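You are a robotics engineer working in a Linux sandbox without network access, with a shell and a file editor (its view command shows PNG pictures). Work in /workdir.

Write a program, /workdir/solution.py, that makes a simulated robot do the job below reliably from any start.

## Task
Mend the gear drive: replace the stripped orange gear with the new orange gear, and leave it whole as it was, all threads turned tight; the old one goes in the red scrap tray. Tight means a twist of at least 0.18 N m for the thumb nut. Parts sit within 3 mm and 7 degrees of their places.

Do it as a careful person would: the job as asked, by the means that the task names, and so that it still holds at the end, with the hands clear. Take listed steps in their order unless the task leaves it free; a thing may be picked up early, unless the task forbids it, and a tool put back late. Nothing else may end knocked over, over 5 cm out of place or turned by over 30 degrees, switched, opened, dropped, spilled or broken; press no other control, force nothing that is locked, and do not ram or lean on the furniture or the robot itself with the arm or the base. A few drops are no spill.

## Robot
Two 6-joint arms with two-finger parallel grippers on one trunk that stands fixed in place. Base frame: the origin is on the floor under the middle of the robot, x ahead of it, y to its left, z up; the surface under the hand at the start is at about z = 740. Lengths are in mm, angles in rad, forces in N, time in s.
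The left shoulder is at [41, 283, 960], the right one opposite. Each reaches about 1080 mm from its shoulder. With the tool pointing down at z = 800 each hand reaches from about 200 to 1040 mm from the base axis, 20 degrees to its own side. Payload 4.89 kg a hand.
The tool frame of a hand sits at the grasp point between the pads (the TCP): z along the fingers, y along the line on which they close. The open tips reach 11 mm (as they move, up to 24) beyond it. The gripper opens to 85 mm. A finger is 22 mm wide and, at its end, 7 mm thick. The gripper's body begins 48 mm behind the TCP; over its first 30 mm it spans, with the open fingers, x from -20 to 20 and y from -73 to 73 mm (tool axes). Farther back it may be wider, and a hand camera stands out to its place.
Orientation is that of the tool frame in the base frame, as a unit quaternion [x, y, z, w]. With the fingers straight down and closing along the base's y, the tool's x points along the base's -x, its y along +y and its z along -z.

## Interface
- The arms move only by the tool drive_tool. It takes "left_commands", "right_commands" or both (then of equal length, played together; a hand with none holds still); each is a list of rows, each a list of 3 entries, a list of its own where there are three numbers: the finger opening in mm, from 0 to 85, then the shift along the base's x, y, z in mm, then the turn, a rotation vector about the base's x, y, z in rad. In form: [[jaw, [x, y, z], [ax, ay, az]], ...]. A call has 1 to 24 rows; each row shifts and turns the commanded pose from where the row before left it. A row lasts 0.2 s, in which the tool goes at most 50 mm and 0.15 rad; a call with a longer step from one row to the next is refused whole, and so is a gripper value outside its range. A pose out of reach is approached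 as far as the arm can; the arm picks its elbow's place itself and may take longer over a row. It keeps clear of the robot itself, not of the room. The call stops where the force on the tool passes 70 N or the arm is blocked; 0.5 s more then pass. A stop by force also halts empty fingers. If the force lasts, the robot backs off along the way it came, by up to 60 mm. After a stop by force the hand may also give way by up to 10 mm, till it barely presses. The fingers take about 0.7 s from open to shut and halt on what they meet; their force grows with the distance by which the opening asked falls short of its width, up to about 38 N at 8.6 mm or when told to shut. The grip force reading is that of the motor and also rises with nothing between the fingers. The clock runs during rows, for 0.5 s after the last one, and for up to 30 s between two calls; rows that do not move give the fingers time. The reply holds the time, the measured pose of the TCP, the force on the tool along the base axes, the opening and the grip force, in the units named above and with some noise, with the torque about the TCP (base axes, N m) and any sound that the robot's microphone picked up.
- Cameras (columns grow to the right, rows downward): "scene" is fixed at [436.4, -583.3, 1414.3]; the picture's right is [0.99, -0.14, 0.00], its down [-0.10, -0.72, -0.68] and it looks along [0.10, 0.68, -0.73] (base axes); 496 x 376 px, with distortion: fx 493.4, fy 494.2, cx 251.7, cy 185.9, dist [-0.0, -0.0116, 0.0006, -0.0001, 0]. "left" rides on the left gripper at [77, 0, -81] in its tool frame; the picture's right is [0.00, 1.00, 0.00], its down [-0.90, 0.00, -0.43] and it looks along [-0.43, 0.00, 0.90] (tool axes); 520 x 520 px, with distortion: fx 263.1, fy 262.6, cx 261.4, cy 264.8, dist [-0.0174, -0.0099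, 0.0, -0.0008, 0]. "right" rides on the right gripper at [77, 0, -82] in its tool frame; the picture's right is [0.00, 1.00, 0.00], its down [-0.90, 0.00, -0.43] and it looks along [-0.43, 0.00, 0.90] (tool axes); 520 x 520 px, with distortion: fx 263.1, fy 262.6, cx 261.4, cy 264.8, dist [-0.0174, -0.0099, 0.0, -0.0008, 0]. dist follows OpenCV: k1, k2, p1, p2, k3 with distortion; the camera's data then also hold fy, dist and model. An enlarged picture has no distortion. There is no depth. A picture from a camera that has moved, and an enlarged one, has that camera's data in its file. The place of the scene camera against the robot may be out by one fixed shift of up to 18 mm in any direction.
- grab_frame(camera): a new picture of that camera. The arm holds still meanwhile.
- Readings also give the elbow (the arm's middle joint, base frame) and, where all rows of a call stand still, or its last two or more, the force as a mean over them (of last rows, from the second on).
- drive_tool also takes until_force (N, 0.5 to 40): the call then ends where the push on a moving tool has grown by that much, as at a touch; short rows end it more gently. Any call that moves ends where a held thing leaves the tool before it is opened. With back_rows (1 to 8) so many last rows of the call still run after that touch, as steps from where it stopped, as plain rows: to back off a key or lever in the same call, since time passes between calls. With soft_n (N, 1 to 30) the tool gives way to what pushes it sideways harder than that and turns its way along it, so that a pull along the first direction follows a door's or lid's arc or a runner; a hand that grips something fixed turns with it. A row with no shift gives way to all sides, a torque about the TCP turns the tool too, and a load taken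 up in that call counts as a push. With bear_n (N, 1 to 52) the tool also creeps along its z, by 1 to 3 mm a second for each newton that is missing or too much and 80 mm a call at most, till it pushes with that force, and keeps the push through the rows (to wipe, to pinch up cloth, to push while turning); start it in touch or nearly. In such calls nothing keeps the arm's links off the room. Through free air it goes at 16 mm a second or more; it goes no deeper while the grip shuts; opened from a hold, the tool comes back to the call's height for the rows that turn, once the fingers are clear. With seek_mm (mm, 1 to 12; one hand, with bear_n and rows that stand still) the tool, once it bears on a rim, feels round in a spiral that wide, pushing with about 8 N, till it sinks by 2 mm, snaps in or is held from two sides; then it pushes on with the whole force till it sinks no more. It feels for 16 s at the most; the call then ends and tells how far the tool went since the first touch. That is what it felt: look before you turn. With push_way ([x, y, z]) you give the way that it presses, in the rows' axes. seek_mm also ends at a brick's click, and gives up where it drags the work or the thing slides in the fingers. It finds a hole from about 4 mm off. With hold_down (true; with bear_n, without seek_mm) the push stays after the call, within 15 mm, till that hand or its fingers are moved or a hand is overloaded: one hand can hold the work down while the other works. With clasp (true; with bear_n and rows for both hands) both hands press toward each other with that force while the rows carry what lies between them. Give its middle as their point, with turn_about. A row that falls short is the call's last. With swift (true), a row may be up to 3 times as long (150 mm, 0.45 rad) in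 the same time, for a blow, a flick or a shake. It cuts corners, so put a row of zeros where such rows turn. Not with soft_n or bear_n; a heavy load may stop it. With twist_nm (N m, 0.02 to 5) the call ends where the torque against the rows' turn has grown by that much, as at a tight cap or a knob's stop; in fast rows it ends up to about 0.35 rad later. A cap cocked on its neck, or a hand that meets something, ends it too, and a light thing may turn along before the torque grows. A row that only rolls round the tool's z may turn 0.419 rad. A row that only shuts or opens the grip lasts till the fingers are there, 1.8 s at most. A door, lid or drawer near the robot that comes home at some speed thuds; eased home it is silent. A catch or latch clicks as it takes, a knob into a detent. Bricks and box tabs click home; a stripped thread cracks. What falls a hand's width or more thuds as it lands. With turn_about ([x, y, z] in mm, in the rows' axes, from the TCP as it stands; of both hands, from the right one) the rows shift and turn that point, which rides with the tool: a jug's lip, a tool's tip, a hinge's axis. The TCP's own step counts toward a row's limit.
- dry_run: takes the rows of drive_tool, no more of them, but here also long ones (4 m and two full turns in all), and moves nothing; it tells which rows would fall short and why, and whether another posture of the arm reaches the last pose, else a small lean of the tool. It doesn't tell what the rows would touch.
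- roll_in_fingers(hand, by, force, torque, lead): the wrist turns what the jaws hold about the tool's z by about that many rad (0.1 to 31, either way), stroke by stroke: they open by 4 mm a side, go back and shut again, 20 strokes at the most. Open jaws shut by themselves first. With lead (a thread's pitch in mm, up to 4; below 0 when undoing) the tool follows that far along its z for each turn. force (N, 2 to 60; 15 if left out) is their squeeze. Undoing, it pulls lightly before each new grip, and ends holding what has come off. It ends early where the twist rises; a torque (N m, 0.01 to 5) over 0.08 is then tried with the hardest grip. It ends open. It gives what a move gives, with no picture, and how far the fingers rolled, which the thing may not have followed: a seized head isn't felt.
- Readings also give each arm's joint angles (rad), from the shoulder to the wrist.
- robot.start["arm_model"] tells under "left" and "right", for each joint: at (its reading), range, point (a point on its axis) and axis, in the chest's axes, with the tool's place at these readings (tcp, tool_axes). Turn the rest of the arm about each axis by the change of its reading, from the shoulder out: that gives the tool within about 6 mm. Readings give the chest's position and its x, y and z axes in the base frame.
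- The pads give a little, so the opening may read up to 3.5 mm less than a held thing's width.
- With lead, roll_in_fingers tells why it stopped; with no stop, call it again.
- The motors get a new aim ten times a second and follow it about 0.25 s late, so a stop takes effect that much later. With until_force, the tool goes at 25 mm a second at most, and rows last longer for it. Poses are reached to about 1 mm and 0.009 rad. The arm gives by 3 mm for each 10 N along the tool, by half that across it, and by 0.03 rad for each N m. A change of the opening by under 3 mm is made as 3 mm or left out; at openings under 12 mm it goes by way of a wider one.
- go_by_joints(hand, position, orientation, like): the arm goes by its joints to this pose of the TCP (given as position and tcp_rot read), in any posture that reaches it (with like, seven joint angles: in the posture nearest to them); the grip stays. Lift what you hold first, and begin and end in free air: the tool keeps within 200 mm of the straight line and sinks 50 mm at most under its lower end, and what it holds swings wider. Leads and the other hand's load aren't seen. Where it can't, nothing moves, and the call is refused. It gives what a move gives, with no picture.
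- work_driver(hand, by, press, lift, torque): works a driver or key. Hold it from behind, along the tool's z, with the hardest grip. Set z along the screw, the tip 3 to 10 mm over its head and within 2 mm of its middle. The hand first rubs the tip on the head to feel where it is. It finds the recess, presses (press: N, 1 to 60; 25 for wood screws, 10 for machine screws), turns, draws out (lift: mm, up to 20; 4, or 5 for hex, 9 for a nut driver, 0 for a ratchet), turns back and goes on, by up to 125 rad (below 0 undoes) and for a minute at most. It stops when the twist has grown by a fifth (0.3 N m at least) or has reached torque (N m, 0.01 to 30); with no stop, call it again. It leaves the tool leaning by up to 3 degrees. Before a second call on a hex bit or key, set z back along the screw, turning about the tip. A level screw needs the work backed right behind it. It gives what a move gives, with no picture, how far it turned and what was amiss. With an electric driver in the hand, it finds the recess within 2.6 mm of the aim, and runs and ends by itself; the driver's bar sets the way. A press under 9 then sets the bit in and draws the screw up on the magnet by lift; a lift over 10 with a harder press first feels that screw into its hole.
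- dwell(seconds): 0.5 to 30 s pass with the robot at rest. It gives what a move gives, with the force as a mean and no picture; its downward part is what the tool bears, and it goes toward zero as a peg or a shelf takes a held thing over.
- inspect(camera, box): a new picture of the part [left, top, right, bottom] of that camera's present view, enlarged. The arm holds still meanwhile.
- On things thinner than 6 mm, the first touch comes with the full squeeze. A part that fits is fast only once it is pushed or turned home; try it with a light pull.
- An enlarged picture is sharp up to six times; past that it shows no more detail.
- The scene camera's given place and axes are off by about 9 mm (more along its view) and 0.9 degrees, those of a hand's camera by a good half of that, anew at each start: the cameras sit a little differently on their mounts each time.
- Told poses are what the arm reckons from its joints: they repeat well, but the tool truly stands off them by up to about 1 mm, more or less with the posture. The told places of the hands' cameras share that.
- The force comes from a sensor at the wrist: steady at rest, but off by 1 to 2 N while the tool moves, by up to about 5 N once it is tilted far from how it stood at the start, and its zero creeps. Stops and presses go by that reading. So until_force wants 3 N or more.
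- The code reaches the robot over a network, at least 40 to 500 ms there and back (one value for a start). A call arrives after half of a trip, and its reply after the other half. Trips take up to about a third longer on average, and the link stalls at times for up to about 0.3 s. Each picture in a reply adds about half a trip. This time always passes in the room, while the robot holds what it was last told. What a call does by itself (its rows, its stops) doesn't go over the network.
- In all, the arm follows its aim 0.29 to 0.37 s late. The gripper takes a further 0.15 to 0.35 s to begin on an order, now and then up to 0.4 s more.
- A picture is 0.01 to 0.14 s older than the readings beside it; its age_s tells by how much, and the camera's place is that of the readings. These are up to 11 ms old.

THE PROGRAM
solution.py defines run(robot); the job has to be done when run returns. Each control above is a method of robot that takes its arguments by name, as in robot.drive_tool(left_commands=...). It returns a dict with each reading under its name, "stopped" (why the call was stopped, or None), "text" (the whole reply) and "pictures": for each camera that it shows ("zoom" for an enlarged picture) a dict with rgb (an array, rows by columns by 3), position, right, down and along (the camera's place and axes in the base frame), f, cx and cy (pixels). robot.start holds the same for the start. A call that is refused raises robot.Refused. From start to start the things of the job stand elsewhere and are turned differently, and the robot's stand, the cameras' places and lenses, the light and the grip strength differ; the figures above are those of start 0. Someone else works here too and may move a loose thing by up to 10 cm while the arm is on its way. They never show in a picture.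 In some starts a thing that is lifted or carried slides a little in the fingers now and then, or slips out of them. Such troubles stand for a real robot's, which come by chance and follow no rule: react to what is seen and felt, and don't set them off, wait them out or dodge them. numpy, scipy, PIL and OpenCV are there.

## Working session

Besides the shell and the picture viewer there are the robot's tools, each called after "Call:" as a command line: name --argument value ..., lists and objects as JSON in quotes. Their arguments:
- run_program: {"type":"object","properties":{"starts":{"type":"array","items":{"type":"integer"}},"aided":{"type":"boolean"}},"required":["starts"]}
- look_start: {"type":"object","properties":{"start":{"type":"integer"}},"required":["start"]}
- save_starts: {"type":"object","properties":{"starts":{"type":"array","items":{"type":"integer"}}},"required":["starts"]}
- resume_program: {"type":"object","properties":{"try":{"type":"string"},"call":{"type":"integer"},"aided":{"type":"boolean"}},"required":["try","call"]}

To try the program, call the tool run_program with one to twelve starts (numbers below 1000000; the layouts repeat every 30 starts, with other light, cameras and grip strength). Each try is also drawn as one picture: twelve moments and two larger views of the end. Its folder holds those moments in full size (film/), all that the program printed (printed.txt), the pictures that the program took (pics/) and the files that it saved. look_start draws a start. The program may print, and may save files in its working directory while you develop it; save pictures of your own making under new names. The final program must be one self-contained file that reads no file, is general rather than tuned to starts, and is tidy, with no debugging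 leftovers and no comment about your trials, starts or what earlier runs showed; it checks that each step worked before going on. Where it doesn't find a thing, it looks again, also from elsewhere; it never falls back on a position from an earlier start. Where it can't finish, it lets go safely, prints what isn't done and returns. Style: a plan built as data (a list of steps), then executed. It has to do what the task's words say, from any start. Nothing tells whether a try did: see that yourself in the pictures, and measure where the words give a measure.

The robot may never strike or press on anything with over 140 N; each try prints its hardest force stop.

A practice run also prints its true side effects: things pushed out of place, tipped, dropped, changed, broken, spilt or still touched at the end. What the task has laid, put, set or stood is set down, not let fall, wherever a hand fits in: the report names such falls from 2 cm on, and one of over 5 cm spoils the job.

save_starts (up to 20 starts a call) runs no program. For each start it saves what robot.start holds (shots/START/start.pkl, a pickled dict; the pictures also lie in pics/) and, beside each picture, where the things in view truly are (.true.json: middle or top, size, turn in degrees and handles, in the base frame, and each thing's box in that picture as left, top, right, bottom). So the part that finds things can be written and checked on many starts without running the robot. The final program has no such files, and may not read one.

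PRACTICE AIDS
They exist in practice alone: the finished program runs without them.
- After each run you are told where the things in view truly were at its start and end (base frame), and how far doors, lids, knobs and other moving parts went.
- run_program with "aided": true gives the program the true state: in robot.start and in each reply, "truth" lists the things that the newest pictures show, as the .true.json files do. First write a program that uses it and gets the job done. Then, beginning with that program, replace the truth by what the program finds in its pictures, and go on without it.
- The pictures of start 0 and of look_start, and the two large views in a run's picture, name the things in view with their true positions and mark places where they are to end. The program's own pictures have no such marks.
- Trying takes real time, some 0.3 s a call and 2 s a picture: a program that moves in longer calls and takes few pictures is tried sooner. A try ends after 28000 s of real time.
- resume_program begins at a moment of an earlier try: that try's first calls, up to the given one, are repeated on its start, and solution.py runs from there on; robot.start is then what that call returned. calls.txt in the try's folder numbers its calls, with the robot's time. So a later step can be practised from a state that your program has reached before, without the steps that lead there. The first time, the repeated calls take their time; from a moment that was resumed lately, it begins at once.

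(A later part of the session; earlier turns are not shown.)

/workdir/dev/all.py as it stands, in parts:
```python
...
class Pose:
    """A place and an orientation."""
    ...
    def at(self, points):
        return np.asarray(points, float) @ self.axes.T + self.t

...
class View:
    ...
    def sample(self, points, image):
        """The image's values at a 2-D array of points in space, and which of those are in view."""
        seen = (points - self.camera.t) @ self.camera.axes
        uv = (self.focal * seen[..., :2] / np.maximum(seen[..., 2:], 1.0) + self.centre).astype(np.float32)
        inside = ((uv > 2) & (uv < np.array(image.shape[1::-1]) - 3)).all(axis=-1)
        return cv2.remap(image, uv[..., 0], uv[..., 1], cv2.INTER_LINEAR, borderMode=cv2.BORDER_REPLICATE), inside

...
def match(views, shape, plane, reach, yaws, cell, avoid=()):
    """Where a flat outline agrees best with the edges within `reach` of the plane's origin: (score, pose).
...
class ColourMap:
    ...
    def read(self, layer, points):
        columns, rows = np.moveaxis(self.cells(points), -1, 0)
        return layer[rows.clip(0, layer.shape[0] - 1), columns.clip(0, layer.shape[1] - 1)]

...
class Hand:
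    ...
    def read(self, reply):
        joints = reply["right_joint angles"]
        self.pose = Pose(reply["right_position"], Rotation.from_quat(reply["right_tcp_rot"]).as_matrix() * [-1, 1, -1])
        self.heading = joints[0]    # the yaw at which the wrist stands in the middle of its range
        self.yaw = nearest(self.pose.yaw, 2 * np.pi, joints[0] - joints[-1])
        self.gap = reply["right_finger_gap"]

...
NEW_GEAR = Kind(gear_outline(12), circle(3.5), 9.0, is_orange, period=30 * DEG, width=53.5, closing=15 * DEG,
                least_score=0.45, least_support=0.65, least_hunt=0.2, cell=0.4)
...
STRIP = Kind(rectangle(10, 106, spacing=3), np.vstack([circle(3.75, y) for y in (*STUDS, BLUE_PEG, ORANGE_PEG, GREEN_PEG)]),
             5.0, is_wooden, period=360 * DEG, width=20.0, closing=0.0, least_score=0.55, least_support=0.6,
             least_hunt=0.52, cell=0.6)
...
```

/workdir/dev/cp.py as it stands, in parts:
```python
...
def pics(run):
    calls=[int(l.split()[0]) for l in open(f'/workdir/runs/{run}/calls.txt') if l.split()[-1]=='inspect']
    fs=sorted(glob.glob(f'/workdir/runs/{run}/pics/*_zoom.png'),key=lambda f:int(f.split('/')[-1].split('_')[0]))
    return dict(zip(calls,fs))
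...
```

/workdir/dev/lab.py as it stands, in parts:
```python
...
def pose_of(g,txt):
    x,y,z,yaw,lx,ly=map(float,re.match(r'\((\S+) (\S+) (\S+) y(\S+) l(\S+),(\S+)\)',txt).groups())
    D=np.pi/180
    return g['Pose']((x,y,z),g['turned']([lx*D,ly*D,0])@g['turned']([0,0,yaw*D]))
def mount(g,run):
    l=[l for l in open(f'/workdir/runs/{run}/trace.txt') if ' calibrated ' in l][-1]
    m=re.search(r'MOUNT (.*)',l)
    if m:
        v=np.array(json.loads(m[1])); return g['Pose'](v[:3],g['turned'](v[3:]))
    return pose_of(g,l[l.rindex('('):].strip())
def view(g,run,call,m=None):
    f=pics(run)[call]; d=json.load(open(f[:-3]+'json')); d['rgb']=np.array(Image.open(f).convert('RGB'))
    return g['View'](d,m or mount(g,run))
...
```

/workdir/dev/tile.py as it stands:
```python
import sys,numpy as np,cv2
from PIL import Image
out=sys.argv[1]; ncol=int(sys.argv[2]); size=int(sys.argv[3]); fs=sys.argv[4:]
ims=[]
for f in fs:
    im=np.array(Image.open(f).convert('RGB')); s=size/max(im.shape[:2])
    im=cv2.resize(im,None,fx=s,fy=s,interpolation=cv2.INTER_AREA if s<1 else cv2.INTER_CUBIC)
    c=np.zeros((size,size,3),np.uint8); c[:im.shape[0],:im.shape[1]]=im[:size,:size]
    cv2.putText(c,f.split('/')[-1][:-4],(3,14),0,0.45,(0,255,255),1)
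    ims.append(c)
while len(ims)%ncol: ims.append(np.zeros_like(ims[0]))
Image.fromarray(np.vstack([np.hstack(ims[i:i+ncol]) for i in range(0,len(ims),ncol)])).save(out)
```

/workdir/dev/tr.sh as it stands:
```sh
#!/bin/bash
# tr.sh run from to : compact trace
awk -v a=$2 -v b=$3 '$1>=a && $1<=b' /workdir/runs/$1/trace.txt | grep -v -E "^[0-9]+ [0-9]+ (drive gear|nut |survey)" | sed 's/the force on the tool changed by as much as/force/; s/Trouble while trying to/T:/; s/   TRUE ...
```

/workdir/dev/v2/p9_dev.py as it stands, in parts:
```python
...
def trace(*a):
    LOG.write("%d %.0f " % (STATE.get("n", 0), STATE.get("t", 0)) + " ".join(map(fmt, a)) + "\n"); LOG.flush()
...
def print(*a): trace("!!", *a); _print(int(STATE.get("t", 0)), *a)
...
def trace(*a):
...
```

Call:
run_program --starts '[100,101,102,103,104,105,106,107]' --aided true

```text
start 100: the program ran to its end; ended at 862 s after 578 calls; force stops 0; side effects: none; picture: runs/024_start100/film.png
truly, at the start (base frame, mm): small green gear middle [490.0, -63.0, 782.0], turned -70.0 degrees; new orange gear middle [380.0, -287.0, 752.0], turned -74.0 degrees; large blue gear middle [490.0, -157.0, 782.0], turned -90.0 degrees; wooden strip middle [490.0, -110.0, 792.0], turned -90.0 degrees; thumb nut middle [490.0, -18.0, 802.0], turned -90.0 degrees; thumb nut middle [490.0, -202.0, 802.0], turned -90.0 degrees; stripped orange gear middle [490.0, -106.0, 782.0], turned -90.0 degrees; red scrap tray top [495.0, 125.0, 752.0], turned -90.0 degrees; red scrap tray middle [495.0, 125.0, 760.0], turned -90.0 degrees; gear drive leaflet middle [750.0, -81.0, 873.0], turned -83.0 degrees; drive base middle [490.0, -110.0, 777.0], turned -90.0 degrees; folded red t-shirt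 middle [660.0, -653.0, 771.0], turned -89.0 degrees; folded blue t-shirt middle [668.0, -648.0, 750.0], turned -91.0 degrees; black work board middle [455.0, -110.0, 747.0], turned -90.0 degrees; yellow painting t-shirt middle [655.0, 421.0, 775.0], its own corners (two of the hem, then the upper outer ends) [[660.0, 502.0, 742.0], [678.0, 426.0, 741.0], [557.0, 405.0, 741.0], [728.0, 482.0, 743.0]], the middle of its top edge [602.0, 329.0, 742.0], 17% lying open
truly, at the end (base frame, mm): small green gear middle [489.0, -64.0, 782.0], turned -70.0 degrees; new orange gear middle [489.0, -106.0, 782.0], turned 2.0 degrees; large blue gear middle [490.0, -157.0, 782.0], turned -90.0 degrees; wooden strip middle [490.0, -111.0, 792.0], turned -90.0 degrees; thumb nut middle [642.0, -150.0, 747.0], turned 115.0 degrees; thumb nut middle [387.0, -173.0, 755.0], turned -99.0 degrees; stripped orange gear middle [495.0, 124.0, 756.0], turned 180.0 degrees; red scrap tray top [495.0, 125.0, 752.0], turned -90.0 degrees; gear drive leaflet middle [750.0, -81.0, 873.0], turned -83.0 degrees; drive base middle [490.0, -110.0, 777.0], turned -90.0 degrees; black work board middle [455.0, -110.0, 747.0], turned -90.0 degrees
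189 Trouble while trying to lay the first nut aside: the first nut has slipped out of the fingers
348 Trouble while trying to lay the strip aside: the strip has slipped out of the fingers
488 Trouble while trying to put the strip back: the strip has slipped out of the fingers
605 Trouble while trying to put the second nut on its stud: the second nut has slipped out of the fingers
832 Trouble while trying to put the second nut on its stud: the fingers could not get round the second nut
837 Trouble while trying to put the second nut on its stud: the fingers could not get round the second nut
841 Trouble while trying to put the second nut on its stud: the fingers could not get round the second nut
845 Trouble while trying to put the second nut on its stud: the fingers could not get round the second nut
849 Trouble while trying to put the second nut on its stud: the fingers could not get round the second nut
853 Trouble while trying to put the second nut on its stud: the fingers could not get round the second nut
857 Trouble while trying to put the second nut on its stud: the fingers could not get round the second nut
861 Not done: put the second nut on its stud; screw the second nut down; tighten the second nut; put the first nut on its stud; screw the first nut down; tighten the first nut; check that the drive is whole; check that the stripped gear lies in the tray; draw the hand clear

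start 101: the program ran to its end; ended at 4259 s after 2659 calls; force stops 0; side effects: none; picture: runs/024_start101/film.png
truly, at the start (base frame, mm): small green gear middle [490.0, -63.0, 782.0], turned -70.0 degrees; new orange gear middle [582.0, -170.0, 752.0], turned 15.0 degrees; large blue gear middle [490.0, -157.0, 782.0], turned -90.0 degrees; wooden strip middle [490.0, -110.0, 792.0], turned -90.0 degrees; thumb nut middle [490.0, -18.0, 802.0], turned -90.0 degrees; thumb nut middle [490.0, -202.0, 802.0], turned -90.0 degrees; stripped orange gear middle [490.0, -106.0, 782.0], turned -90.0 degrees; red scrap tray top [495.0, 125.0, 752.0], turned -90.0 degrees; red scrap tray middle [495.0, 125.0, 760.0], turned -90.0 degrees; drive base middle [490.0, -110.0, 777.0], turned -90.0 degrees; gear drive leaflet middle [796.0, -55.0, 873.0], turned -101.0 degrees; black work board middle [455.0, -110.0, 747.0], turned -90.0 degrees; yellow painting t-shirt middle [655.0, 421.0, 775.0], its own corners (two of the hem, then the upper outer ends) [[660.0, 502.0, 742.0], [678.0, 426.0, 741.0], [557.0, 405.0, 741.0], [728.0, 482.0, 743.0]], the middle of its top edge [602.0, 329.0, 742.0], 17% lying open; folded red t-shirt middle [660.0, -653.0, 771.0], turned -89.0 degrees; folded blue t-shirt middle [668.0, -648.0, 750.0], turned -91.0 degrees
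truly, at the end (base frame, mm): small green gear middle [491.0, -64.0, 782.0], turned -79.0 degrees; new orange gear middle [489.0, -106.0, 782.0], turned 93.0 degrees; large blue gear middle [490.0, -156.0, 782.0], turned -93.0 degrees; wooden strip middle [490.0, -109.0, 792.0], turned -91.0 degrees; thumb nut middle [490.0, -18.0, 802.0], turned -76.0 degrees; thumb nut middle [689.0, -34.0, 754.0], turned 22.0 degrees; stripped orange gear middle [495.0, 126.0, 756.0], turned -90.0 degrees; red scrap tray top [495.0, 125.0, 752.0], turned -90.0 degrees; red scrap tray middle [495.0, 125.0, 760.0], turned -90.0 degrees; drive base middle [490.0, -110.0, 777.0], turned -90.0 degrees; black work board middle [455.0, -110.0, 747.0], turned -90.0 degrees; gear drive leaflet middle [796.0, -55.0, 873.0], turned -101.0 degrees
335 Trouble while trying to lay the second nut aside: the second nut has slipped out of the fingers
377 Trouble while trying to lay the strip aside: the strip has slipped out of the fingers
494 Trouble while trying to put the stripped gear in the scrap tray: the old gear has slipped out of the fingers
700 Trouble while trying to put the second nut on its stud: the second nut has slipped out of the fingers
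755 Trouble while trying to put the second nut on its stud: the second nut does not go on as it is held
1247 Trouble while trying to put the first nut on its stud: the first nut has slipped out of the fingers
1683 Trouble while trying to put the first nut on its stud: the first nut is nowhere to be seen
2135 Trouble while trying to put the first nut on its stud: the first nut is nowhere to be seen
2586 Trouble while trying to put the first nut on its stud: the first nut is nowhere to be seen
3003 Trouble while trying to put the first nut on its stud: the first nut is nowhere to be seen
3431 Trouble while trying to put the first nut on its stud: the first nut is nowhere to be seen
3843 Trouble while trying to put the first nut on its stud: the first nut is nowhere to be seen
4252 Trouble while trying to put the first nut on its stud: the first nut is nowhere to be seen
4258 Not done: put the first nut on its stud; screw the first nut down; tighten the first nut; check that the drive is whole; check that the stripped gear lies in the tray; draw the hand clear

start 102: the program ran to its end; ended at 774 s after 405 calls; force stops 0; side effects: none; picture: runs/024_start102/film.png
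truly, at the start (base frame, mm): small green gear middle [440.0, -113.0, 782.0], turned -70.0 degrees; new orange gear middle [320.0, -362.0, 752.0], turned 160.0 degrees; large blue gear middle [440.0, -206.0, 782.0], turned -90.0 degrees; wooden strip middle [440.0, -160.0, 792.0], turned -90.0 degrees; thumb nut middle [440.0, -68.0, 802.0], turned -90.0 degrees; thumb nut middle [440.0, -252.0, 802.0], turned -90.0 degrees; stripped orange gear middle [440.0, -155.0, 782.0], turned -90.0 degrees; red scrap tray top [445.0, 75.0, 752.0], turned -90.0 degrees; red scrap tray middle [445.0, 75.0, 760.0], turned -90.0 degrees; gear drive leaflet middle [736.0, -70.0, 873.0], turned -92.0 degrees; folded red t-shirt middle [610.0, -703.0, 771.0], turned -89.0 degrees; yellow painting t-shirt middle [605.0, 371.0, 775.0], its own corners (two of the hem, then the upper outer ends) [[609.0, 452.0, 742.0], [628.0, 376.0, 741.0], [507.0, 355.0, 741.0], [678.0, 432.0, 743.0]], the middle of its top edge [552.0, 279.0, 742.0], 17% lying open; folded blue t-shirt middle [619.0, -698.0, 750.0], turned -91.0 degrees; drive base middle [440.0, -160.0, 777.0], turned -90.0 degrees; black work board middle [405.0, -160.0, 747.0], turned -90.0 degrees
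truly, at the end (base frame, mm): small green gear middle [439.0, -114.0, 782.0], turned -69.0 degrees; new orange gear middle [320.0, -362.0, 752.0], turned 160.0 degrees; large blue gear middle [440.0, -207.0, 782.0], turned -90.0 degrees; wooden strip middle [382.0, -159.0, 754.0], turned -90.0 degrees; thumb nut middle [341.0, -93.0, 755.0], turned -96.0 degrees; thumb nut middle [340.0, -225.0, 755.0], turned -95.0 degrees; stripped orange gear middle [439.0, -156.0, 782.0], turned -89.0 degrees; red scrap tray top [445.0, 75.0, 752.0], turned -90.0 degrees; black work board middle [405.0, -160.0, 747.0], turned -90.0 degrees; drive base middle [440.0, -160.0, 777.0], turned -90.0 degrees; yellow painting t-shirt middle [605.0, 371.0, 775.0], its own corners (two of the hem, then the upper outer ends) [[609.0, 452.0, 742.0], [628.0, 376.0, 741.0], [507.0, 355.0, 741.0], [678.0, 432.0, 743.0]], the middle of its top edge [552.0, 279.0, 742.0], 17% lying open; red scrap tray middle [445.0, 75.0, 760.0], turned -90.0 degrees
383 Trouble while trying to lay the strip aside: the strip has slipped out of the fingers
458 Trouble while trying to lay the strip aside: the fingers could not get round the strip
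509 Trouble while trying to lay the strip aside: the fingers could not get round the strip
561 Trouble while trying to lay the strip aside: the fingers could not get round the strip
611 Trouble while trying to lay the strip aside: the fingers could not get round the strip
663 Trouble while trying to lay the strip aside: the fingers could not get round the strip
714 Trouble while trying to lay the strip aside: the fingers could not get round the strip
765 Trouble while trying to lay the strip aside: the fingers could not get round the strip
773 Not done: lay the strip aside; put the stripped gear in the scrap tray; put the new gear on its peg; put the strip back; put the second nut on its stud; screw the second nut down; tighten the second nut; put the first nut on its stud; screw the first nut down; tighten the first nut; check that the drive is whole; check that the stripped gear lies in the tray; draw the hand clear

start 103: the program ran to its end; ended at 875 s after 551 calls; force stops 0; side effects: none; picture: runs/024_start103/film.png
truly, at the start (base frame, mm): small green gear middle [540.0, -13.0, 782.0], turned -70.0 degrees; new orange gear middle [454.0, -234.0, 752.0], turned -141.0 degrees; large blue gear middle [540.0, -107.0, 782.0], turned -90.0 degrees; wooden strip middle [540.0, -60.0, 792.0], turned -90.0 degrees; thumb nut middle [540.0, 32.0, 802.0], turned -90.0 degrees; thumb nut middle [540.0, -152.0, 802.0], turned -90.0 degrees; stripped orange gear middle [540.0, -56.0, 782.0], turned -90.0 degrees; red scrap tray top [545.0, 175.0, 752.0], turned -90.0 degrees; red scrap tray middle [545.0, 175.0, 760.0], turned -90.0 degrees; drive base middle [540.0, -60.0, 777.0], turned -90.0 degrees; gear drive leaflet middle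 [846.0, -54.0, 873.0], turned -97.0 degrees; black work board middle [505.0, -60.0, 747.0], turned -90.0 degrees; yellow painting t-shirt middle [705.0, 471.0, 775.0], its own corners (two of the hem, then the upper outer ends) [[710.0, 552.0, 742.0], [728.0, 476.0, 741.0], [607.0, 455.0, 741.0], [778.0, 532.0, 743.0]], the middle of its top edge [652.0, 379.0, 742.0], 17% lying open
truly, at the end (base frame, mm): small green gear middle [541.0, -14.0, 782.0], turned -71.0 degrees; new orange gear middle [540.0, -56.0, 782.0], turned -60.0 degrees; large blue gear middle [540.0, -107.0, 782.0], turned -91.0 degrees; wooden strip middle [541.0, -61.0, 792.0], turned -91.0 degrees; thumb nut middle [541.0, 32.0, 802.0], turned -144.0 degrees; thumb nut middle [539.0, -152.0, 802.0], turned -150.0 degrees; stripped orange gear middle [546.0, 174.0, 756.0], turned -180.0 degrees; red scrap tray top [545.0, 175.0, 752.0], turned -90.0 degrees; red scrap tray middle [545.0, 175.0, 760.0], turned -90.0 degrees; drive base middle [540.0, -60.0, 777.0], turned -90.0 degrees; black work board middle [505.0, -60.0, 747.0], turned -90.0 degrees
524 Trouble while trying to put the second nut on its stud: the fingers missed the second nut
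875 The drive is mended and the stripped gear lies in the scrap tray.

start 104: the program ran to its end; ended at 1082 s after 604 calls; force stops 0; side effects: none; picture: runs/024_start104/film.png
truly, at the start (base frame, mm): small green gear middle [440.0, -113.0, 782.0], turned -70.0 degrees; new orange gear middle [388.0, -349.0, 752.0], turned 50.0 degrees; large blue gear middle [440.0, -206.0, 782.0], turned -90.0 degrees; wooden strip middle [440.0, -160.0, 792.0], turned -90.0 degrees; thumb nut middle [440.0, -68.0, 802.0], turned -90.0 degrees; thumb nut middle [440.0, -252.0, 802.0], turned -90.0 degrees; stripped orange gear middle [440.0, -155.0, 782.0], turned -90.0 degrees; red scrap tray top [445.0, 75.0, 752.0], turned -90.0 degrees; folded red t-shirt middle [610.0, -703.0, 771.0], turned -89.0 degrees; folded blue t-shirt middle [619.0, -698.0, 750.0], turned -91.0 degrees; red scrap tray middle [445.0, 75.0, 760.0], turned -90.0 degrees; gear drive leaflet middle [706.0, -111.0, 873.0], turned -96.0 degrees; yellow painting t-shirt middle [605.0, 371.0, 775.0], its own corners (two of the hem, then the upper outer ends) [[609.0, 452.0, 742.0], [628.0, 376.0, 741.0], [507.0, 355.0, 741.0], [678.0, 432.0, 743.0]], the middle of its top edge [552.0, 279.0, 742.0], 17% lying open; drive base middle [440.0, -160.0, 777.0], turned -90.0 degrees
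truly, at the end (base frame, mm): small green gear middle [441.0, -113.0, 782.0], turned -71.0 degrees; new orange gear middle [440.0, -156.0, 782.0], turned 120.0 degrees; large blue gear middle [440.0, -206.0, 782.0], turned -90.0 degrees; wooden strip middle [441.0, -160.0, 792.0], turned -90.0 degrees; thumb nut middle [441.0, -68.0, 802.0], turned -78.0 degrees; thumb nut middle [439.0, -252.0, 802.0], turned 30.0 degrees; stripped orange gear middle [446.0, 75.0, 756.0], turned -180.0 degrees; red scrap tray top [445.0, 75.0, 752.0], turned -90.0 degrees; red scrap tray middle [445.0, 75.0, 760.0], turned -90.0 degrees; drive base middle [440.0, -160.0, 777.0], turned -90.0 degrees; gear drive leaflet middle [706.0, -111.0, 873.0], turned -96.0 degrees; black work board middle [405.0, -160.0, 747.0], turned -90.0 degrees; yellow painting t-shirt middle [605.0, 371.0, 775.0], its own corners (two of the hem, then the upper outer ends) [[609.0, 452.0, 742.0], [628.0, 376.0, 741.0], [507.0, 355.0, 741.0], [678.0, 432.0, 743.0]], the middle of its top edge [552.0, 279.0, 742.0], 17% lying open
354 Trouble while trying to lay the second nut aside: the second nut has slipped out of the fingers
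524 Trouble while trying to put the strip back: the strip has slipped out of the fingers
832 Trouble while trying to put the first nut on its stud: the first nut has slipped out of the fingers
1082 The drive is mended and the stripped gear lies in the scrap tray.

start 105: the program ran to its end; ended at 3923 s after 2216 calls; force stops 0; side effects: none; picture: runs/024_start105/film.png
truly, at the start (base frame, mm): small green gear middle [490.0, -63.0, 782.0], turned -70.0 degrees; new orange gear middle [523.0, -265.0, 752.0], turned 76.0 degrees; large blue gear middle [490.0, -156.0, 782.0], turned -90.0 degrees; wooden strip middle [490.0, -110.0, 792.0], turned -90.0 degrees; thumb nut middle [490.0, -18.0, 802.0], turned -90.0 degrees; thumb nut middle [490.0, -202.0, 802.0], turned -90.0 degrees; stripped orange gear middle [490.0, -105.0, 782.0], turned -90.0 degrees; red scrap tray top [495.0, 125.0, 752.0], turned -90.0 degrees; red scrap tray middle [495.0, 125.0, 760.0], turned -90.0 degrees; yellow painting t-shirt middle [655.0, 421.0, 775.0], its own corners (two of the hem, then the upper outer ends) [[659.0, 502.0, 742.0], [678.0, 426.0, 741.0], [557.0, 405.0, 741.0], [728.0, 482.0, 743.0]], the middle of its top edge [602.0, 329.0, 742.0], 17% lying open; drive base middle [490.0, -110.0, 777.0], turned -90.0 degrees; black work board middle [455.0, -110.0, 747.0], turned -90.0 degrees; gear drive leaflet middle [797.0, -75.0, 873.0], turned -86.0 degrees; folded red t-shirt middle [660.0, -653.0, 771.0], turned -89.0 degrees
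truly, at the end (base frame, mm): small green gear middle [489.0, -63.0, 782.0], turned -70.0 degrees; new orange gear middle [489.0, -105.0, 782.0], turned -147.0 degrees; large blue gear middle [489.0, -155.0, 782.0], turned -91.0 degrees; wooden strip middle [490.0, -108.0, 792.0], turned -90.0 degrees; thumb nut middle [664.0, -178.0, 753.0], turned -25.0 degrees; thumb nut middle [393.0, -179.0, 755.0], turned 64.0 degrees; stripped orange gear middle [494.0, 126.0, 756.0], turned 180.0 degrees; red scrap tray top [495.0, 125.0, 752.0], turned -90.0 degrees; red scrap tray middle [495.0, 125.0, 760.0], turned -90.0 degrees; drive base middle [490.0, -109.0, 777.0], turned -90.0 degrees; black work board middle [455.0, -110.0, 747.0], turned -90.0 degrees
595 Trouble while trying to put the second nut on its stud: the second nut has slipped out of the fingers
1058 Trouble while trying to put the second nut on its stud: the second nut is nowhere to be seen
1537 Trouble while trying to put the second nut on its stud: the second nut is nowhere to be seen
2020 Trouble while trying to put the second nut on its stud: the second nut is nowhere to be seen
2519 Trouble while trying to put the second nut on its stud: the second nut is nowhere to be seen
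2990 Trouble while trying to put the second nut on its stud: the second nut is nowhere to be seen
3454 Trouble while trying to put the second nut on its stud: the second nut is nowhere to be seen
3916 Trouble while trying to put the second nut on its stud: the second nut is nowhere to be seen
3923 Not done: put the second nut on its stud; screw the second nut down; tighten the second nut; put the first nut on its stud; screw the first nut down; tighten the first nut; check that the drive is whole; check that the stripped gear lies in the tray; draw the hand clear

start 106: the program ran to its end; ended at 368 s after 382 calls; force stops 0; side effects: none; picture: runs/024_start106/film.png
truly, at the start (base frame, mm): small green gear middle [490.0, -13.0, 782.0], turned -70.0 degrees; new orange gear middle [368.0, -84.0, 752.0], turned 144.0 degrees; large blue gear middle [490.0, -107.0, 782.0], turned -90.0 degrees; wooden strip middle [490.0, -60.0, 792.0], turned -90.0 degrees; thumb nut middle [490.0, 32.0, 802.0], turned -90.0 degrees; thumb nut middle [490.0, -152.0, 802.0], turned -90.0 degrees; stripped orange gear middle [490.0, -56.0, 782.0], turned -90.0 degrees; red scrap tray top [495.0, 175.0, 752.0], turned -90.0 degrees; yellow painting t-shirt middle [655.0, 471.0, 775.0], its own corners (two of the hem, then the upper outer ends) [[660.0, 552.0, 742.0], [678.0, 476.0, 741.0], [557.0, 455.0, 741.0], [728.0, 532.0, 743.0]], the middle of its top edge [602.0, 379.0, 742.0], 17% lying open; red scrap tray middle [495.0, 175.0, 760.0], turned -90.0 degrees; drive base middle [490.0, -60.0, 777.0], turned -90.0 degrees; gear drive leaflet middle [804.0, 66.0, 873.0], turned -100.0 degrees; black work board middle [455.0, -60.0, 747.0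], turned -90.0 degrees; folded red t-shirt middle [660.0, -603.0, 771.0], turned -89.0 degrees
truly, at the end (base frame, mm): small green gear middle [490.0, -13.0, 782.0], turned -70.0 degrees; new orange gear middle [368.0, -84.0, 752.0], turned 144.0 degrees; large blue gear middle [490.0, -107.0, 782.0], turned -90.0 degrees; wooden strip middle [490.0, -60.0, 792.0], turned -90.0 degrees; thumb nut middle [490.0, 32.0, 802.0], turned -90.0 degrees; thumb nut middle [490.0, -152.0, 802.0], turned -90.0 degrees; stripped orange gear middle [490.0, -56.0, 782.0], turned -90.0 degrees; red scrap tray top [495.0, 175.0, 752.0], turned -90.0 degrees; drive base middle [490.0, -60.0, 777.0], turned -90.0 degrees; black work board middle [455.0, -60.0, 747.0], turned -90.0 degrees; yellow painting t-shirt middle [655.0, 471.0, 775.0], its own corners (two of the hem, then the upper outer ends) [[660.0, 552.0, 742.0], [678.0, 476.0, 741.0], [557.0, 455.0, 741.0], [728.0, 532.0, 743.0]], the middle of its top edge [602.0, 379.0, 742.0], 17% lying open
49 Trouble while trying to find the new gear: the new gear is nowhere to be seen
93 Trouble while trying to find the new gear: the new gear is nowhere to be seen
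138 Trouble while trying to find the new gear: the new gear is nowhere to be seen
183 Trouble while trying to find the new gear: the new gear is nowhere to be seen
227 Trouble while trying to find the new gear: the new gear is nowhere to be seen
271 Trouble while trying to find the new gear: the new gear is nowhere to be seen
316 Trouble while trying to find the new gear: the new gear is nowhere to be seen
362 Trouble while trying to find the new gear: the new gear is nowhere to be seen
368 Not done: find the new gear; feel the height of the board; calibrate the hand's camera; measure the drive; choose places for the nuts; unscrew the first nut; lay the first nut aside; unscrew the second nut; lay the second nut aside; lay the strip aside; put the stripped gear in the scrap tray; put the new gear on its peg; put the strip back; put the second nut on its stud; screw the second nut down; tighten the second nut; put the first nut on its stud; screw the first nut down; tighten the first nut; check that the drive is whole; check that the stripped gear lies in the tray; draw the hand clear

start 107: the program ran to its end; ended at 1059 s after 715 calls; force stops 0; side effects: none; picture: runs/024_start107/film.png
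truly, at the start (base frame, mm): small green gear middle [490.0, -63.0, 782.0], turned -70.0 degrees; new orange gear middle [372.0, -261.0, 752.0], turned -31.0 degrees; large blue gear middle [490.0, -157.0, 782.0], turned -90.0 degrees; wooden strip middle [490.0, -110.0, 792.0], turned -90.0 degrees; thumb nut middle [490.0, -18.0, 802.0], turned -90.0 degrees; thumb nut middle [490.0, -202.0, 802.0], turned -90.0 degrees; stripped orange gear middle [490.0, -106.0, 782.0], turned -90.0 degrees; red scrap tray top [495.0, 125.0, 752.0], turned -90.0 degrees; red scrap tray middle [495.0, 125.0, 760.0], turned -90.0 degrees; yellow painting t-shirt middle [655.0, 421.0, 775.0], its own corners (two of the hem, then the upper outer ends) [[660.0, 502.0, 742.0], [678.0, 426.0, 741.0], [557.0, 405.0, 741.0], [728.0, 482.0, 743.0]], the middle of its top edge [602.0, 329.0, 742.0], 17% lying open; gear drive leaflet middle [727.0, -68.0, 873.0], turned -90.0 degrees; drive base middle [490.0, -110.0, 777.0], turned -90.0 degrees; black work board middle [455.0, -110.0, 747.0], turned -90.0 degrees
truly, at the end (base frame, mm): small green gear middle [491.0, -63.0, 782.0], turned -64.0 degrees; new orange gear middle [490.0, -105.0, 782.0], turned 55.0 degrees; large blue gear middle [489.0, -157.0, 782.0], turned -90.0 degrees; wooden strip middle [490.0, -109.0, 792.0], turned -90.0 degrees; thumb nut middle [490.0, -18.0, 802.0], turned -7.0 degrees; thumb nut middle [489.0, -202.0, 802.0], turned 145.0 degrees; stripped orange gear middle [493.0, 125.0, 756.0], turned -146.0 degrees; red scrap tray top [495.0, 125.0, 752.0], turned -90.0 degrees; red scrap tray middle [495.0, 125.0, 760.0], turned -90.0 degrees; gear drive leaflet middle [727.0, -68.0, 873.0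], turned -90.0 degrees; drive base middle [490.0, -110.0, 777.0], turned -90.0 degrees; black work board middle [455.0, -110.0, 747.0], turned -90.0 degrees
176 Trouble while trying to lay the first nut aside: the first nut has slipped out of the fingers
399 Trouble while trying to lay the strip aside: the strip has slipped out of the fingers
469 Trouble while trying to put the stripped gear in the scrap tray: the old gear has slipped out of the fingers
671 Trouble while trying to put the second nut on its stud: the second nut has slipped out of the fingers
1059 The drive is mended and the stripped gear lies in the scrap tray.
```

```bash
cd /workdir; dev/tr.sh 024_start106 0 50; cd dev; python cp.py 4 380 024_start106:5,7,8,9,15,17,19; cat cp.py | head -30
```

```text
0 0 step move the left hand out of the way
3 7 step find the new gear
5 9 TRUE new orange gear [368.0, -84.0, 752.0] yaw 144.00 tilt 0
5 9 TRUE wooden strip [490.0, -60.0, 792.0] yaw -90.00 tilt 0
5 9 TRUE thumb nut [490.0, 32.0, 802.0] yaw -90.00 tilt 0
5 9 TRUE thumb nut [490.0, -152.0, 802.0] yaw -90.00 tilt 0
5 9 TRUE stripped orange gear [490.0, -56.0, 782.0] yaw -90.00 tilt 0
5 9 TRUE drive base [490.0, -60.0, 777.0] yaw -90.00 tilt 0
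16 12 search new gear 0.72 (369.8 -83.0 757.0 y-5.0 l0.0,0.0)
18 17 locate new 0.80 0.95 (365.6 -83.6 760.4 y-5.1 l0.3,-0.8)
18 17 looks 0.00 0.03
18 17 search new gear 0.24 (503.4 -6.2 757.0 y-1.7 l0.0,0.0)
20 21 locate new 0.20 0.39 (499.5 -12.7 768.9 y-3.6 l-1.5,1.1)
31 26 search new gear 0.71 (368.5 -82.4 757.0 y-5.0 l0.0,0.0)
33 31 locate new 0.81 0.96 (365.5 -83.9 760.4 y-5.1 l0.3,-0.7)
33 31 looks 0.00 0.03
33 31 search new gear 0.23 (509.3 -96.0 757.0 y-8.3 l0.0,0.0)
35 36 locate new 0.15 0.38 (522.4 -110.8 767.6 y-7.8 l2.5,0.7)
46 41 search new gear 0.63 (369.7 -82.6 757.0 y-5.0 l0.0,0.0)
48 45 locate new 0.81 0.95 (365.3 -83.8 760.2 y-5.1 l0.3,-0.7)
48 45 looks 0.00 0.03
48 45 search new gear 0.22 (504.1 -121.0 757.0 y-1.7 l0.0,0.0)
50 50 locate new 0.15 0.36 (521.9 -112.7 770.1 y-10.2 l0.2,-0.9)
50 50 !! T: find the new gear: the new gear is nowhere to be seen
import sys,glob,subprocess
def pics(run):
    calls=[int(l.split()[0]) for l in open(f'/workdir/runs/{run}/calls.txt') if l.split()[-1]=='inspect']
    fs=sorted(glob.glob(f'/workdir/runs/{run}/pics/*_zoom.png'),key=lambda f:int(f.split('/')[-1].split('_')[0]))
    return dict(zip(calls,fs))
if __name__=='__main__':
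    # cp.py ncol size run:call,call ...
    fs=[]
    for a in sys.argv[3:]:
        run,cs=a.split(':'); p=pics(run)
        fs+=[p[int(c)] for c in cs.split(',')]
    subprocess.run(['python','/workdir/dev/tile.py','/workdir/dev/t.png',sys.argv[1],sys.argv[2],*fs])Traceback (most recent call last):
  File "/workdir/dev/cp.py", line 11, in <module>
    fs+=[p[int(c)] for c in cs.split(',')]
         ~^^^^^^^^
KeyError: 8
```

```bash
cd /workdir/dev; cat > u7.py <<'E'
from u2 import *
import glob
# colours of the top faces of located parts in all runs
for kindname,kind in (('new',NEW_GEAR),('strip',STRIP)):
  for run in sorted(glob.glob('/workdir/runs/0[12][03479]_*')):
    run=run.split('/')[-1]
    try: P=pics(run); L=open(f'/workdir/runs/{run}/trace.txt').read().split('\n')
    except Exception: continue
    try: m=mount(g,run)
    except Exception: m=Pose()
    row=[]
    for l in L:
        k=re.match(r'(\d+) \d+ locate %s (\S+) (\S+) (\(.*\))'%kindname,l)
        if k and float(k[3])>.8 and int(k[1]) in P:
            v=view(g,run,int(k[1]),m); p=pose_of(g,k[4])
            c,i=v.sample(p.at(kind.core[None]),v.smooth)
            if i.sum()>4: row.append(np.median(c[i],axis=0))
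    row=np.array(row)
    if len(row):
        r=row[:,1]/row[:,0]; a,b=row[r.argmax()],row[r.argmin()]
        print(kindname,run,len(row),a.round(),'g/r %.2f'%r.max(),b.round(),'%.2f'%r.min(), 'share %.2f'%kind.colour(row).mean())
E
python u7.py; python cp.py 3 420 024_start106:5,18 023_start76:5
```

```text
new 017_start30 12 [255. 203. 123.] g/r 0.80 [251. 155.  74.] 0.62 share 0.83
new 017_start32 12 [254. 159.  73.] g/r 0.63 [99. 54. 19.] 0.55 share 1.00
new 017_start33 14 [207. 136.  73.] g/r 0.66 [94. 47. 15.] 0.50 share 1.00
new 017_start35 12 [230. 180. 115.] g/r 0.78 [137.  76.  30.] 0.55 share 0.33
new 017_start36 8 [254. 156.  76.] g/r 0.61 [238. 137.  62.] 0.58 share 1.00
new 017_start37 8 [254. 173.  93.] g/r 0.68 [241. 150.  77.] 0.62 share 1.00
new 017_start38 12 [239. 186. 117.] g/r 0.78 [147.  79.  27.] 0.54 share 0.83
new 017_start39 8 [240. 175. 104.] g/r 0.73 [251. 170.  96.] 0.68 share 0.88
new 017_start42 12 [254. 170.  91.] g/r 0.67 [117.  59.  19.] 0.51 share 1.00
new 017_start50 12 [255. 153.  65.] g/r 0.60 [199. 104.  40.] 0.52 share 1.00
new 019_start60 8 [233. 160.  91.] g/r 0.69 [234. 141.  68.] 0.60 share 1.00
new 019_start61 8 [217. 140.  77.] g/r 0.64 [231. 135.  64.] 0.58 share 1.00
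new 019_start62 8 [255. 167.  86.] g/r 0.66 [229. 129.  53.] 0.56 share 1.00
new 019_start63 11 [237. 160.  89.] g/r 0.68 [216. 123.  51.] 0.57 share 1.00
new 019_start64 8 [254. 152.  67.] g/r 0.60 [233. 132.  54.] 0.57 share 1.00
new 019_start65 11 [255. 172.  91.] g/r 0.68 [113.  58.  18.] 0.51 share 1.00
new 019_start66 8 [254. 209. 136.] g/r 0.82 [254. 173.  95.] 0.68 share 0.75
new 019_start67 13 [255. 155.  65.] g/r 0.61 [114.  60.  19.] 0.52 share 1.00
new 020_start70 11 [254. 174.  98.] g/r 0.68 [121.  59.  20.] 0.48 share 1.00
new 020_start71 11 [255. 171.  93.] g/r 0.67 [128.  63.  21.] 0.50 share 1.00
new 020_start72 11 [254. 194. 121.] g/r 0.76 [141.  73.  29.] 0.52 share 0.91
new 020_start73 11 [235. 159.  88.] g/r 0.68 [126.  65.  23.] 0.52 share 1.00
new 020_start74 12 [254. 196. 112.] g/r 0.77 [238. 137.  59.] 0.58 share 0.92
new 020_start80 11 [237. 146.  73.] g/r 0.62 [207. 111.  43.] 0.54 share 1.00
new 020_start81 12 [255. 166.  79.] g/r 0.65 [224. 122.  50.] 0.54 share 1.00
new 020_start87 12 [251. 149.  70.] g/r 0.59 [133.  69.  27.] 0.52 share 1.00
new 023_start72 12 [253. 193. 122.] g/r 0.76 [141.  71.  24.] 0.50 share 0.92
new 023_start73 11 [235. 159.  88.] g/r 0.68 [104.  53.  15.] 0.51 share 1.00
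new 023_start75 11 [254. 187. 107.] g/r 0.74 [239. 137.  59.] 0.57 share 1.00
new 023_start76 11 [255. 194. 115.] g/r 0.76 [106.  54.  16.] 0.51 share 1.00
new 023_start80 11 [237. 145.  73.] g/r 0.61 [219. 121.  49.] 0.55 share 1.00
new 023_start87 11 [219. 129.  60.] g/r 0.59 [193. 104.  42.] 0.54 share 1.00
new 024_start100 13 [254. 180.  97.] g/r 0.71 [123.  63.  23.] 0.51 share 1.00
new 024_start101 11 [224. 141.  75.] g/r 0.63 [123.  61.  22.] 0.50 share 1.00
new 024_start102 8 [254. 150.  68.] g/r 0.59 [222. 123.  51.] 0.55 share 1.00
new 024_start103 11 [255. 163.  76.] g/r 0.64 [108.  55.  18.] 0.51 share 1.00
new 024_start104 11 [254. 165.  85.] g/r 0.65 [120.  62.  22.] 0.52 share 1.00
new 024_start105 11 [254. 188. 115.] g/r 0.74 [171.  80.  25.] 0.47 share 1.00
new 024_start106 24 [254. 217. 136.] g/r 0.85 [248. 192. 120.] 0.78 share 0.00
new 024_start107 13 [250. 142.  67.] g/r 0.57 [137.  69.  25.] 0.51 share 1.00
strip 017_start30 9 [254. 230. 144.] g/r 0.90 [248. 205. 126.] 0.83 share 1.00
strip 017_start32 6 [230. 180. 109.] g/r 0.78 [206. 158. 108.] 0.77 share 1.00
strip 017_start33 7 [228. 217. 151.] g/r 0.95 [201. 156.  95.] 0.78 share 1.00
strip 017_start35 10 [230. 208. 145.] g/r 0.91 [233. 191. 125.] 0.82 share 1.00
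strip 017_start36 3 [223. 168. 106.] g/r 0.75 [229. 167. 100.] 0.73 share 1.00
strip 017_start37 5 [239. 219. 147.] g/r 0.92 [218. 168. 100.] 0.77 share 1.00
strip 017_start38 5 [230. 205. 134.] g/r 0.89 [250. 211. 133.] 0.84 share 1.00
strip 017_start39 3 [246. 219. 144.] g/r 0.89 [237. 186. 117.] 0.79 share 1.00
strip 017_start42 7 [235. 181. 120.] g/r 0.77 [239. 182. 111.] 0.76 share 1.00
strip 017_start50 7 [216. 156.  90.] g/r 0.72 [226. 159.  97.] 0.70 share 1.00
strip 019_start60 2 [246. 191. 117.] g/r 0.78 [218. 167. 100.] 0.77 share 1.00
strip 019_start61 1 [206. 155. 105.] g/r 0.75 [206. 155. 105.] 0.75 share 1.00
strip 019_start62 6 [233. 171. 106.] g/r 0.73 [244. 178. 110.] 0.73 share 1.00
strip 019_start63 7 [243. 198. 124.] g/r 0.82 [216. 169. 112.] 0.78 share 1.00
strip 019_start64 3 [231. 175. 104.] g/r 0.76 [221. 165. 101.] 0.75 share 1.00
strip 019_start65 6 [236. 180. 111.] g/r 0.76 [226. 165.  98.] 0.73 share 1.00
strip 019_start66 3 [254. 244. 157.] g/r 0.96 [253. 219. 134.] 0.87 share 1.00
strip 019_start67 3 [226. 170. 101.] g/r 0.75 [228. 171. 108.] 0.75 share 1.00
strip 020_start70 5 [240. 183. 112.] g/r 0.76 [242. 179. 106.] 0.74 share 1.00
strip 020_start71 6 [255. 204. 126.] g/r 0.80 [252. 185. 122.] 0.73 share 1.00
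strip 020_start72 7 [254. 230. 143.] g/r 0.90 [254. 211. 137.] 0.83 share 1.00
strip 020_start73 5 [233. 190. 117.] g/r 0.81 [236. 185. 124.] 0.78 share 1.00
strip 020_start74 4 [254. 220. 147.] g/r 0.86 [254. 210. 127.] 0.83 share 1.00
strip 020_start80 5 [225. 169.  99.] g/r 0.75 [221. 161. 105.] 0.73 share 1.00
strip 020_start81 5 [250. 180. 102.] g/r 0.72 [233. 167.  94.] 0.72 share 1.00
strip 020_start87 4 [196. 146.  82.] g/r 0.74 [198. 142.  89.] 0.72 share 1.00
strip 023_start72 4 [254. 226. 142.] g/r 0.89 [254. 217. 135.] 0.86 share 1.00
strip 023_start73 4 [232. 187. 116.] g/r 0.80 [239. 185. 117.] 0.77 share 1.00
strip 023_start75 4 [255. 208. 126.] g/r 0.82 [250. 191. 124.] 0.76 share 1.00
strip 023_start76 6 [255. 228. 149.] g/r 0.90 [254. 199. 123.] 0.78 share 1.00
strip 023_start80 6 [244. 245. 185.] g/r 1.00 [215. 160.  90.] 0.74 share 1.00
strip 023_start87 4 [215. 160.  90.] g/r 0.74 [218. 158.  93.] 0.72 share 1.00
strip 024_start100 4 [250. 201. 125.] g/r 0.80 [238. 184. 118.] 0.77 share 1.00
strip 024_start101 4 [232. 176. 107.] g/r 0.76 [236. 174. 104.] 0.74 share 1.00
strip 024_start102 1 [231. 173. 104.] g/r 0.75 [231. 173. 104.] 0.75 share 1.00
strip 024_start103 5 [241. 182. 113.] g/r 0.76 [240. 175. 103.] 0.73 share 1.00
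strip 024_start104 6 [254. 200. 116.] g/r 0.79 [246. 184. 119.] 0.75 share 1.00
strip 024_start105 7 [254. 234. 153.] g/r 0.92 [254. 195. 117.] 0.77 share 1.00
strip 024_start107 5 [220. 162.  98.] g/r 0.74 [219. 154. 102.] 0.70 share 1.00
```

View /workdir/dev/t.png

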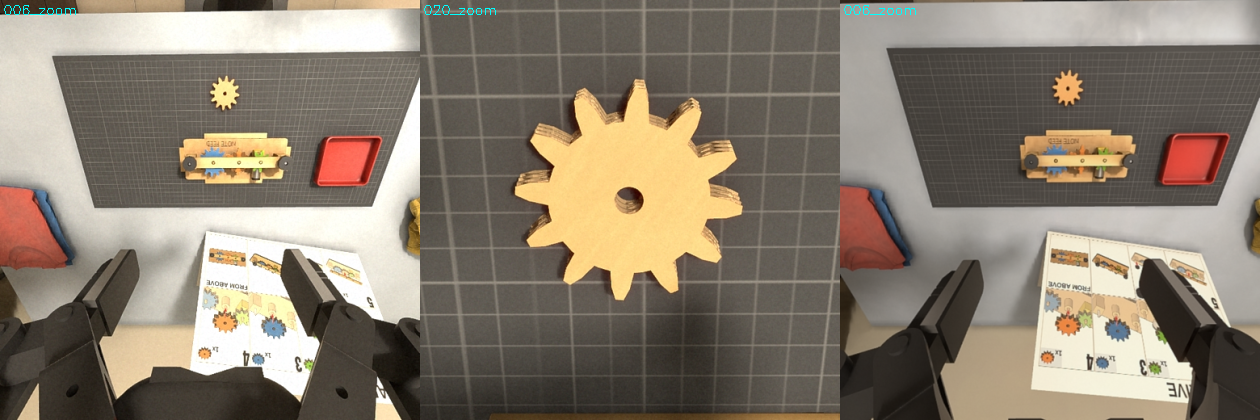

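```bash
cd /workdir; dev/tr.sh 024_start102 195 275 150 | grep -v "locate\|looks"; echo; awk '$2>=590 && $2<=840' runs/024_start100/trace.txt | grep -E "TRUE thumb|hunt|tumbled|grasp|set down|!!|INJECT|held|collar|way out|dragged" | cut -c1-160
```

```text
204 377 grasp strip (438.9 -160.4 812.0 y90.3 l0.0,-0.0) (439.2 -160.5 812.4 y90.3 l0.2,-0.4) 20.00 20.20
207 380 INJECT strip 0.40 (438.8 -160.8 850.0 y90.3 l0.2,-0.4) (340.8 -159.6 785.5 y89.4 l0.2,-0.4)
208 384 !! T: lay the strip aside: the strip has slipped out of the fingers
209 385 step lay the strip aside
211 388 TRUE wooden strip [385.0, -159.0, 755.0] yaw -90.00 tilt 32
225 398 search strip 0.76 (383.5 -159.7 752.5 y0.0 l0.0,0.0)
228 406 search strip 0.53 (383.5 -204.1 752.5 y0.0 l0.0,0.0)
239 425 hunt strip (340.7 -159.2 752.5 y-0.2 l0.0,0.0) 0.93 (382.8 -160.3 756.7 y-0.1 l0.1,-31.8)
247 440 tumbled strip 0.89 0.68 (383.0 -159.6 756.8 y-0.1 l-0.3,-30.9)
251 453   stop: row 15 : force [0.5, -0.1, 0.8] [0.03, 0.08, 0.0] [385.3, -152.2, 782.7]
252 458 dragged strip (384.3 -151.6 781.4 y89.9 l0.0,0.0) [-45.00 0.00 0.00] (340.8 -152.3 771.3 y89.5 l0.2,-0.0)
252 458 !! T: lay the strip aside: the fingers could not get round the strip
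254 463 step lay the strip aside
256 467 TRUE wooden strip [383.0, -159.0, 754.0] yaw -90.00 tilt 25
264 478 hunt strip (338.0 -159.6 756.8 y-0.1 l-0.3,-30.9) 0.89 (380.2 -159.8 756.1 y-0.1 l-0.1,-31.1)
272 491 tumbled strip 0.92 0.57 (381.1 -159.4 755.1 y-0.1 l-0.1,-22.6)

372 598 grasp second nut (391.8 -46.4 774.2 y-3.2 l0.0,-0.0) (391.4 -46.4 774.5 y-3.3 l-0.0,-0.3) 27.11 25.90
374 601 INJECT second nut 0.80 (390.8 -46.6 850.0 y-3.3 l-0.0,-0.3) (510.1 -110.7 859.8 y0.0 l0.0,0.0)
375 605 !! Trouble while trying to put the second nut on its stud: the second nut has slipped out of the fingers
378 608    TRUE thumb nut [642.0, -150.0, 747.0] yaw 115.00 tilt 0
401 629 hunt second nut (510.7 -110.9 762.8 y67.4 l0.0,0.0) 0.36 (578.1 -67.8 748.4 y139.8 l-5.3,-125.9)
409 643 tumbled second nut 0.34 0.39 (579.1 -66.8 747.6 y-9.5 l9.9,-129.7)
417 654 hunt second nut (497.3 -161.4 762.8 y-18.0 l0.0,0.0) 0.34 (578.3 -195.9 747.5 y-8.0 l3.9,-129.8)
425 667 tumbled second nut 0.33 0.39 (579.6 -196.2 747.4 y166.5 l5.0,-128.2)
448 691 hunt second nut (510.7 -110.9 762.8 y67.4 l0.0,0.0) 0.35 (578.4 -164.3 747.9 y146.7 l4.1,-127.8)
456 704 tumbled second nut 0.33 0.40 (579.5 -165.8 746.8 y-51.5 l4.1,-130.2)
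464 715 hunt second nut (456.0 -125.2 762.8 y2.6 l0.0,0.0) 0.50 (387.1 -173.6 750.9 y-96.2 l-147.3,102.2)
472 728 tumbled second nut 0.51 0.60 (387.1 -173.5 751.7 y-178.5 l-43.6,174.1)
495 751 hunt second nut (510.7 -110.9 762.8 y67.4 l0.0,0.0) 0.33 (557.2 -19.9 757.1 y-141.6 l-7.9,92.9)
503 763 tumbled second nut 0.29 0.43 (546.1 -16.3 765.7 y-158.0 l-5.9,89.6)
511 774 hunt second nut (497.4 -171.2 762.8 y-2.6 l0.0,0.0) 0.37 (578.5 -245.9 747.6 y-50.8 l7.7,-127.4)
519 787 tumbled second nut 0.35 0.41 (579.2 -246.1 747.5 y-163.3 l-1.3,-130.2)
527 797 hunt second nut (390.4 -201.1 747.7 y0.2 l-0.0,0.0) 0.48 (387.0 -173.4 750.7 y-78.1 l-128.4,123.4)
535 810 tumbled second nut 0.50 0.56 (387.0 -173.4 751.9 y-29.2 l59.0,169.8)
543 820 hunt second nut (530.4 -200.6 747.7 y0.2 l-0.0,0.0) 0.61 (642.3 -150.4 754.4 y59.0 l-0.6,-1.9)
551 832 tumbled second nut 0.77 0.85 (642.5 -150.2 754.4 y60.9 l-0.2,-0.1)
551 832 !! Trouble while trying to put the second nut on its stud: the fingers could not get round the second nut
555 838 collar 0.31
555 838 !! Trouble while trying to put the second nut on its stud: the fingers could not get round the second nut
```

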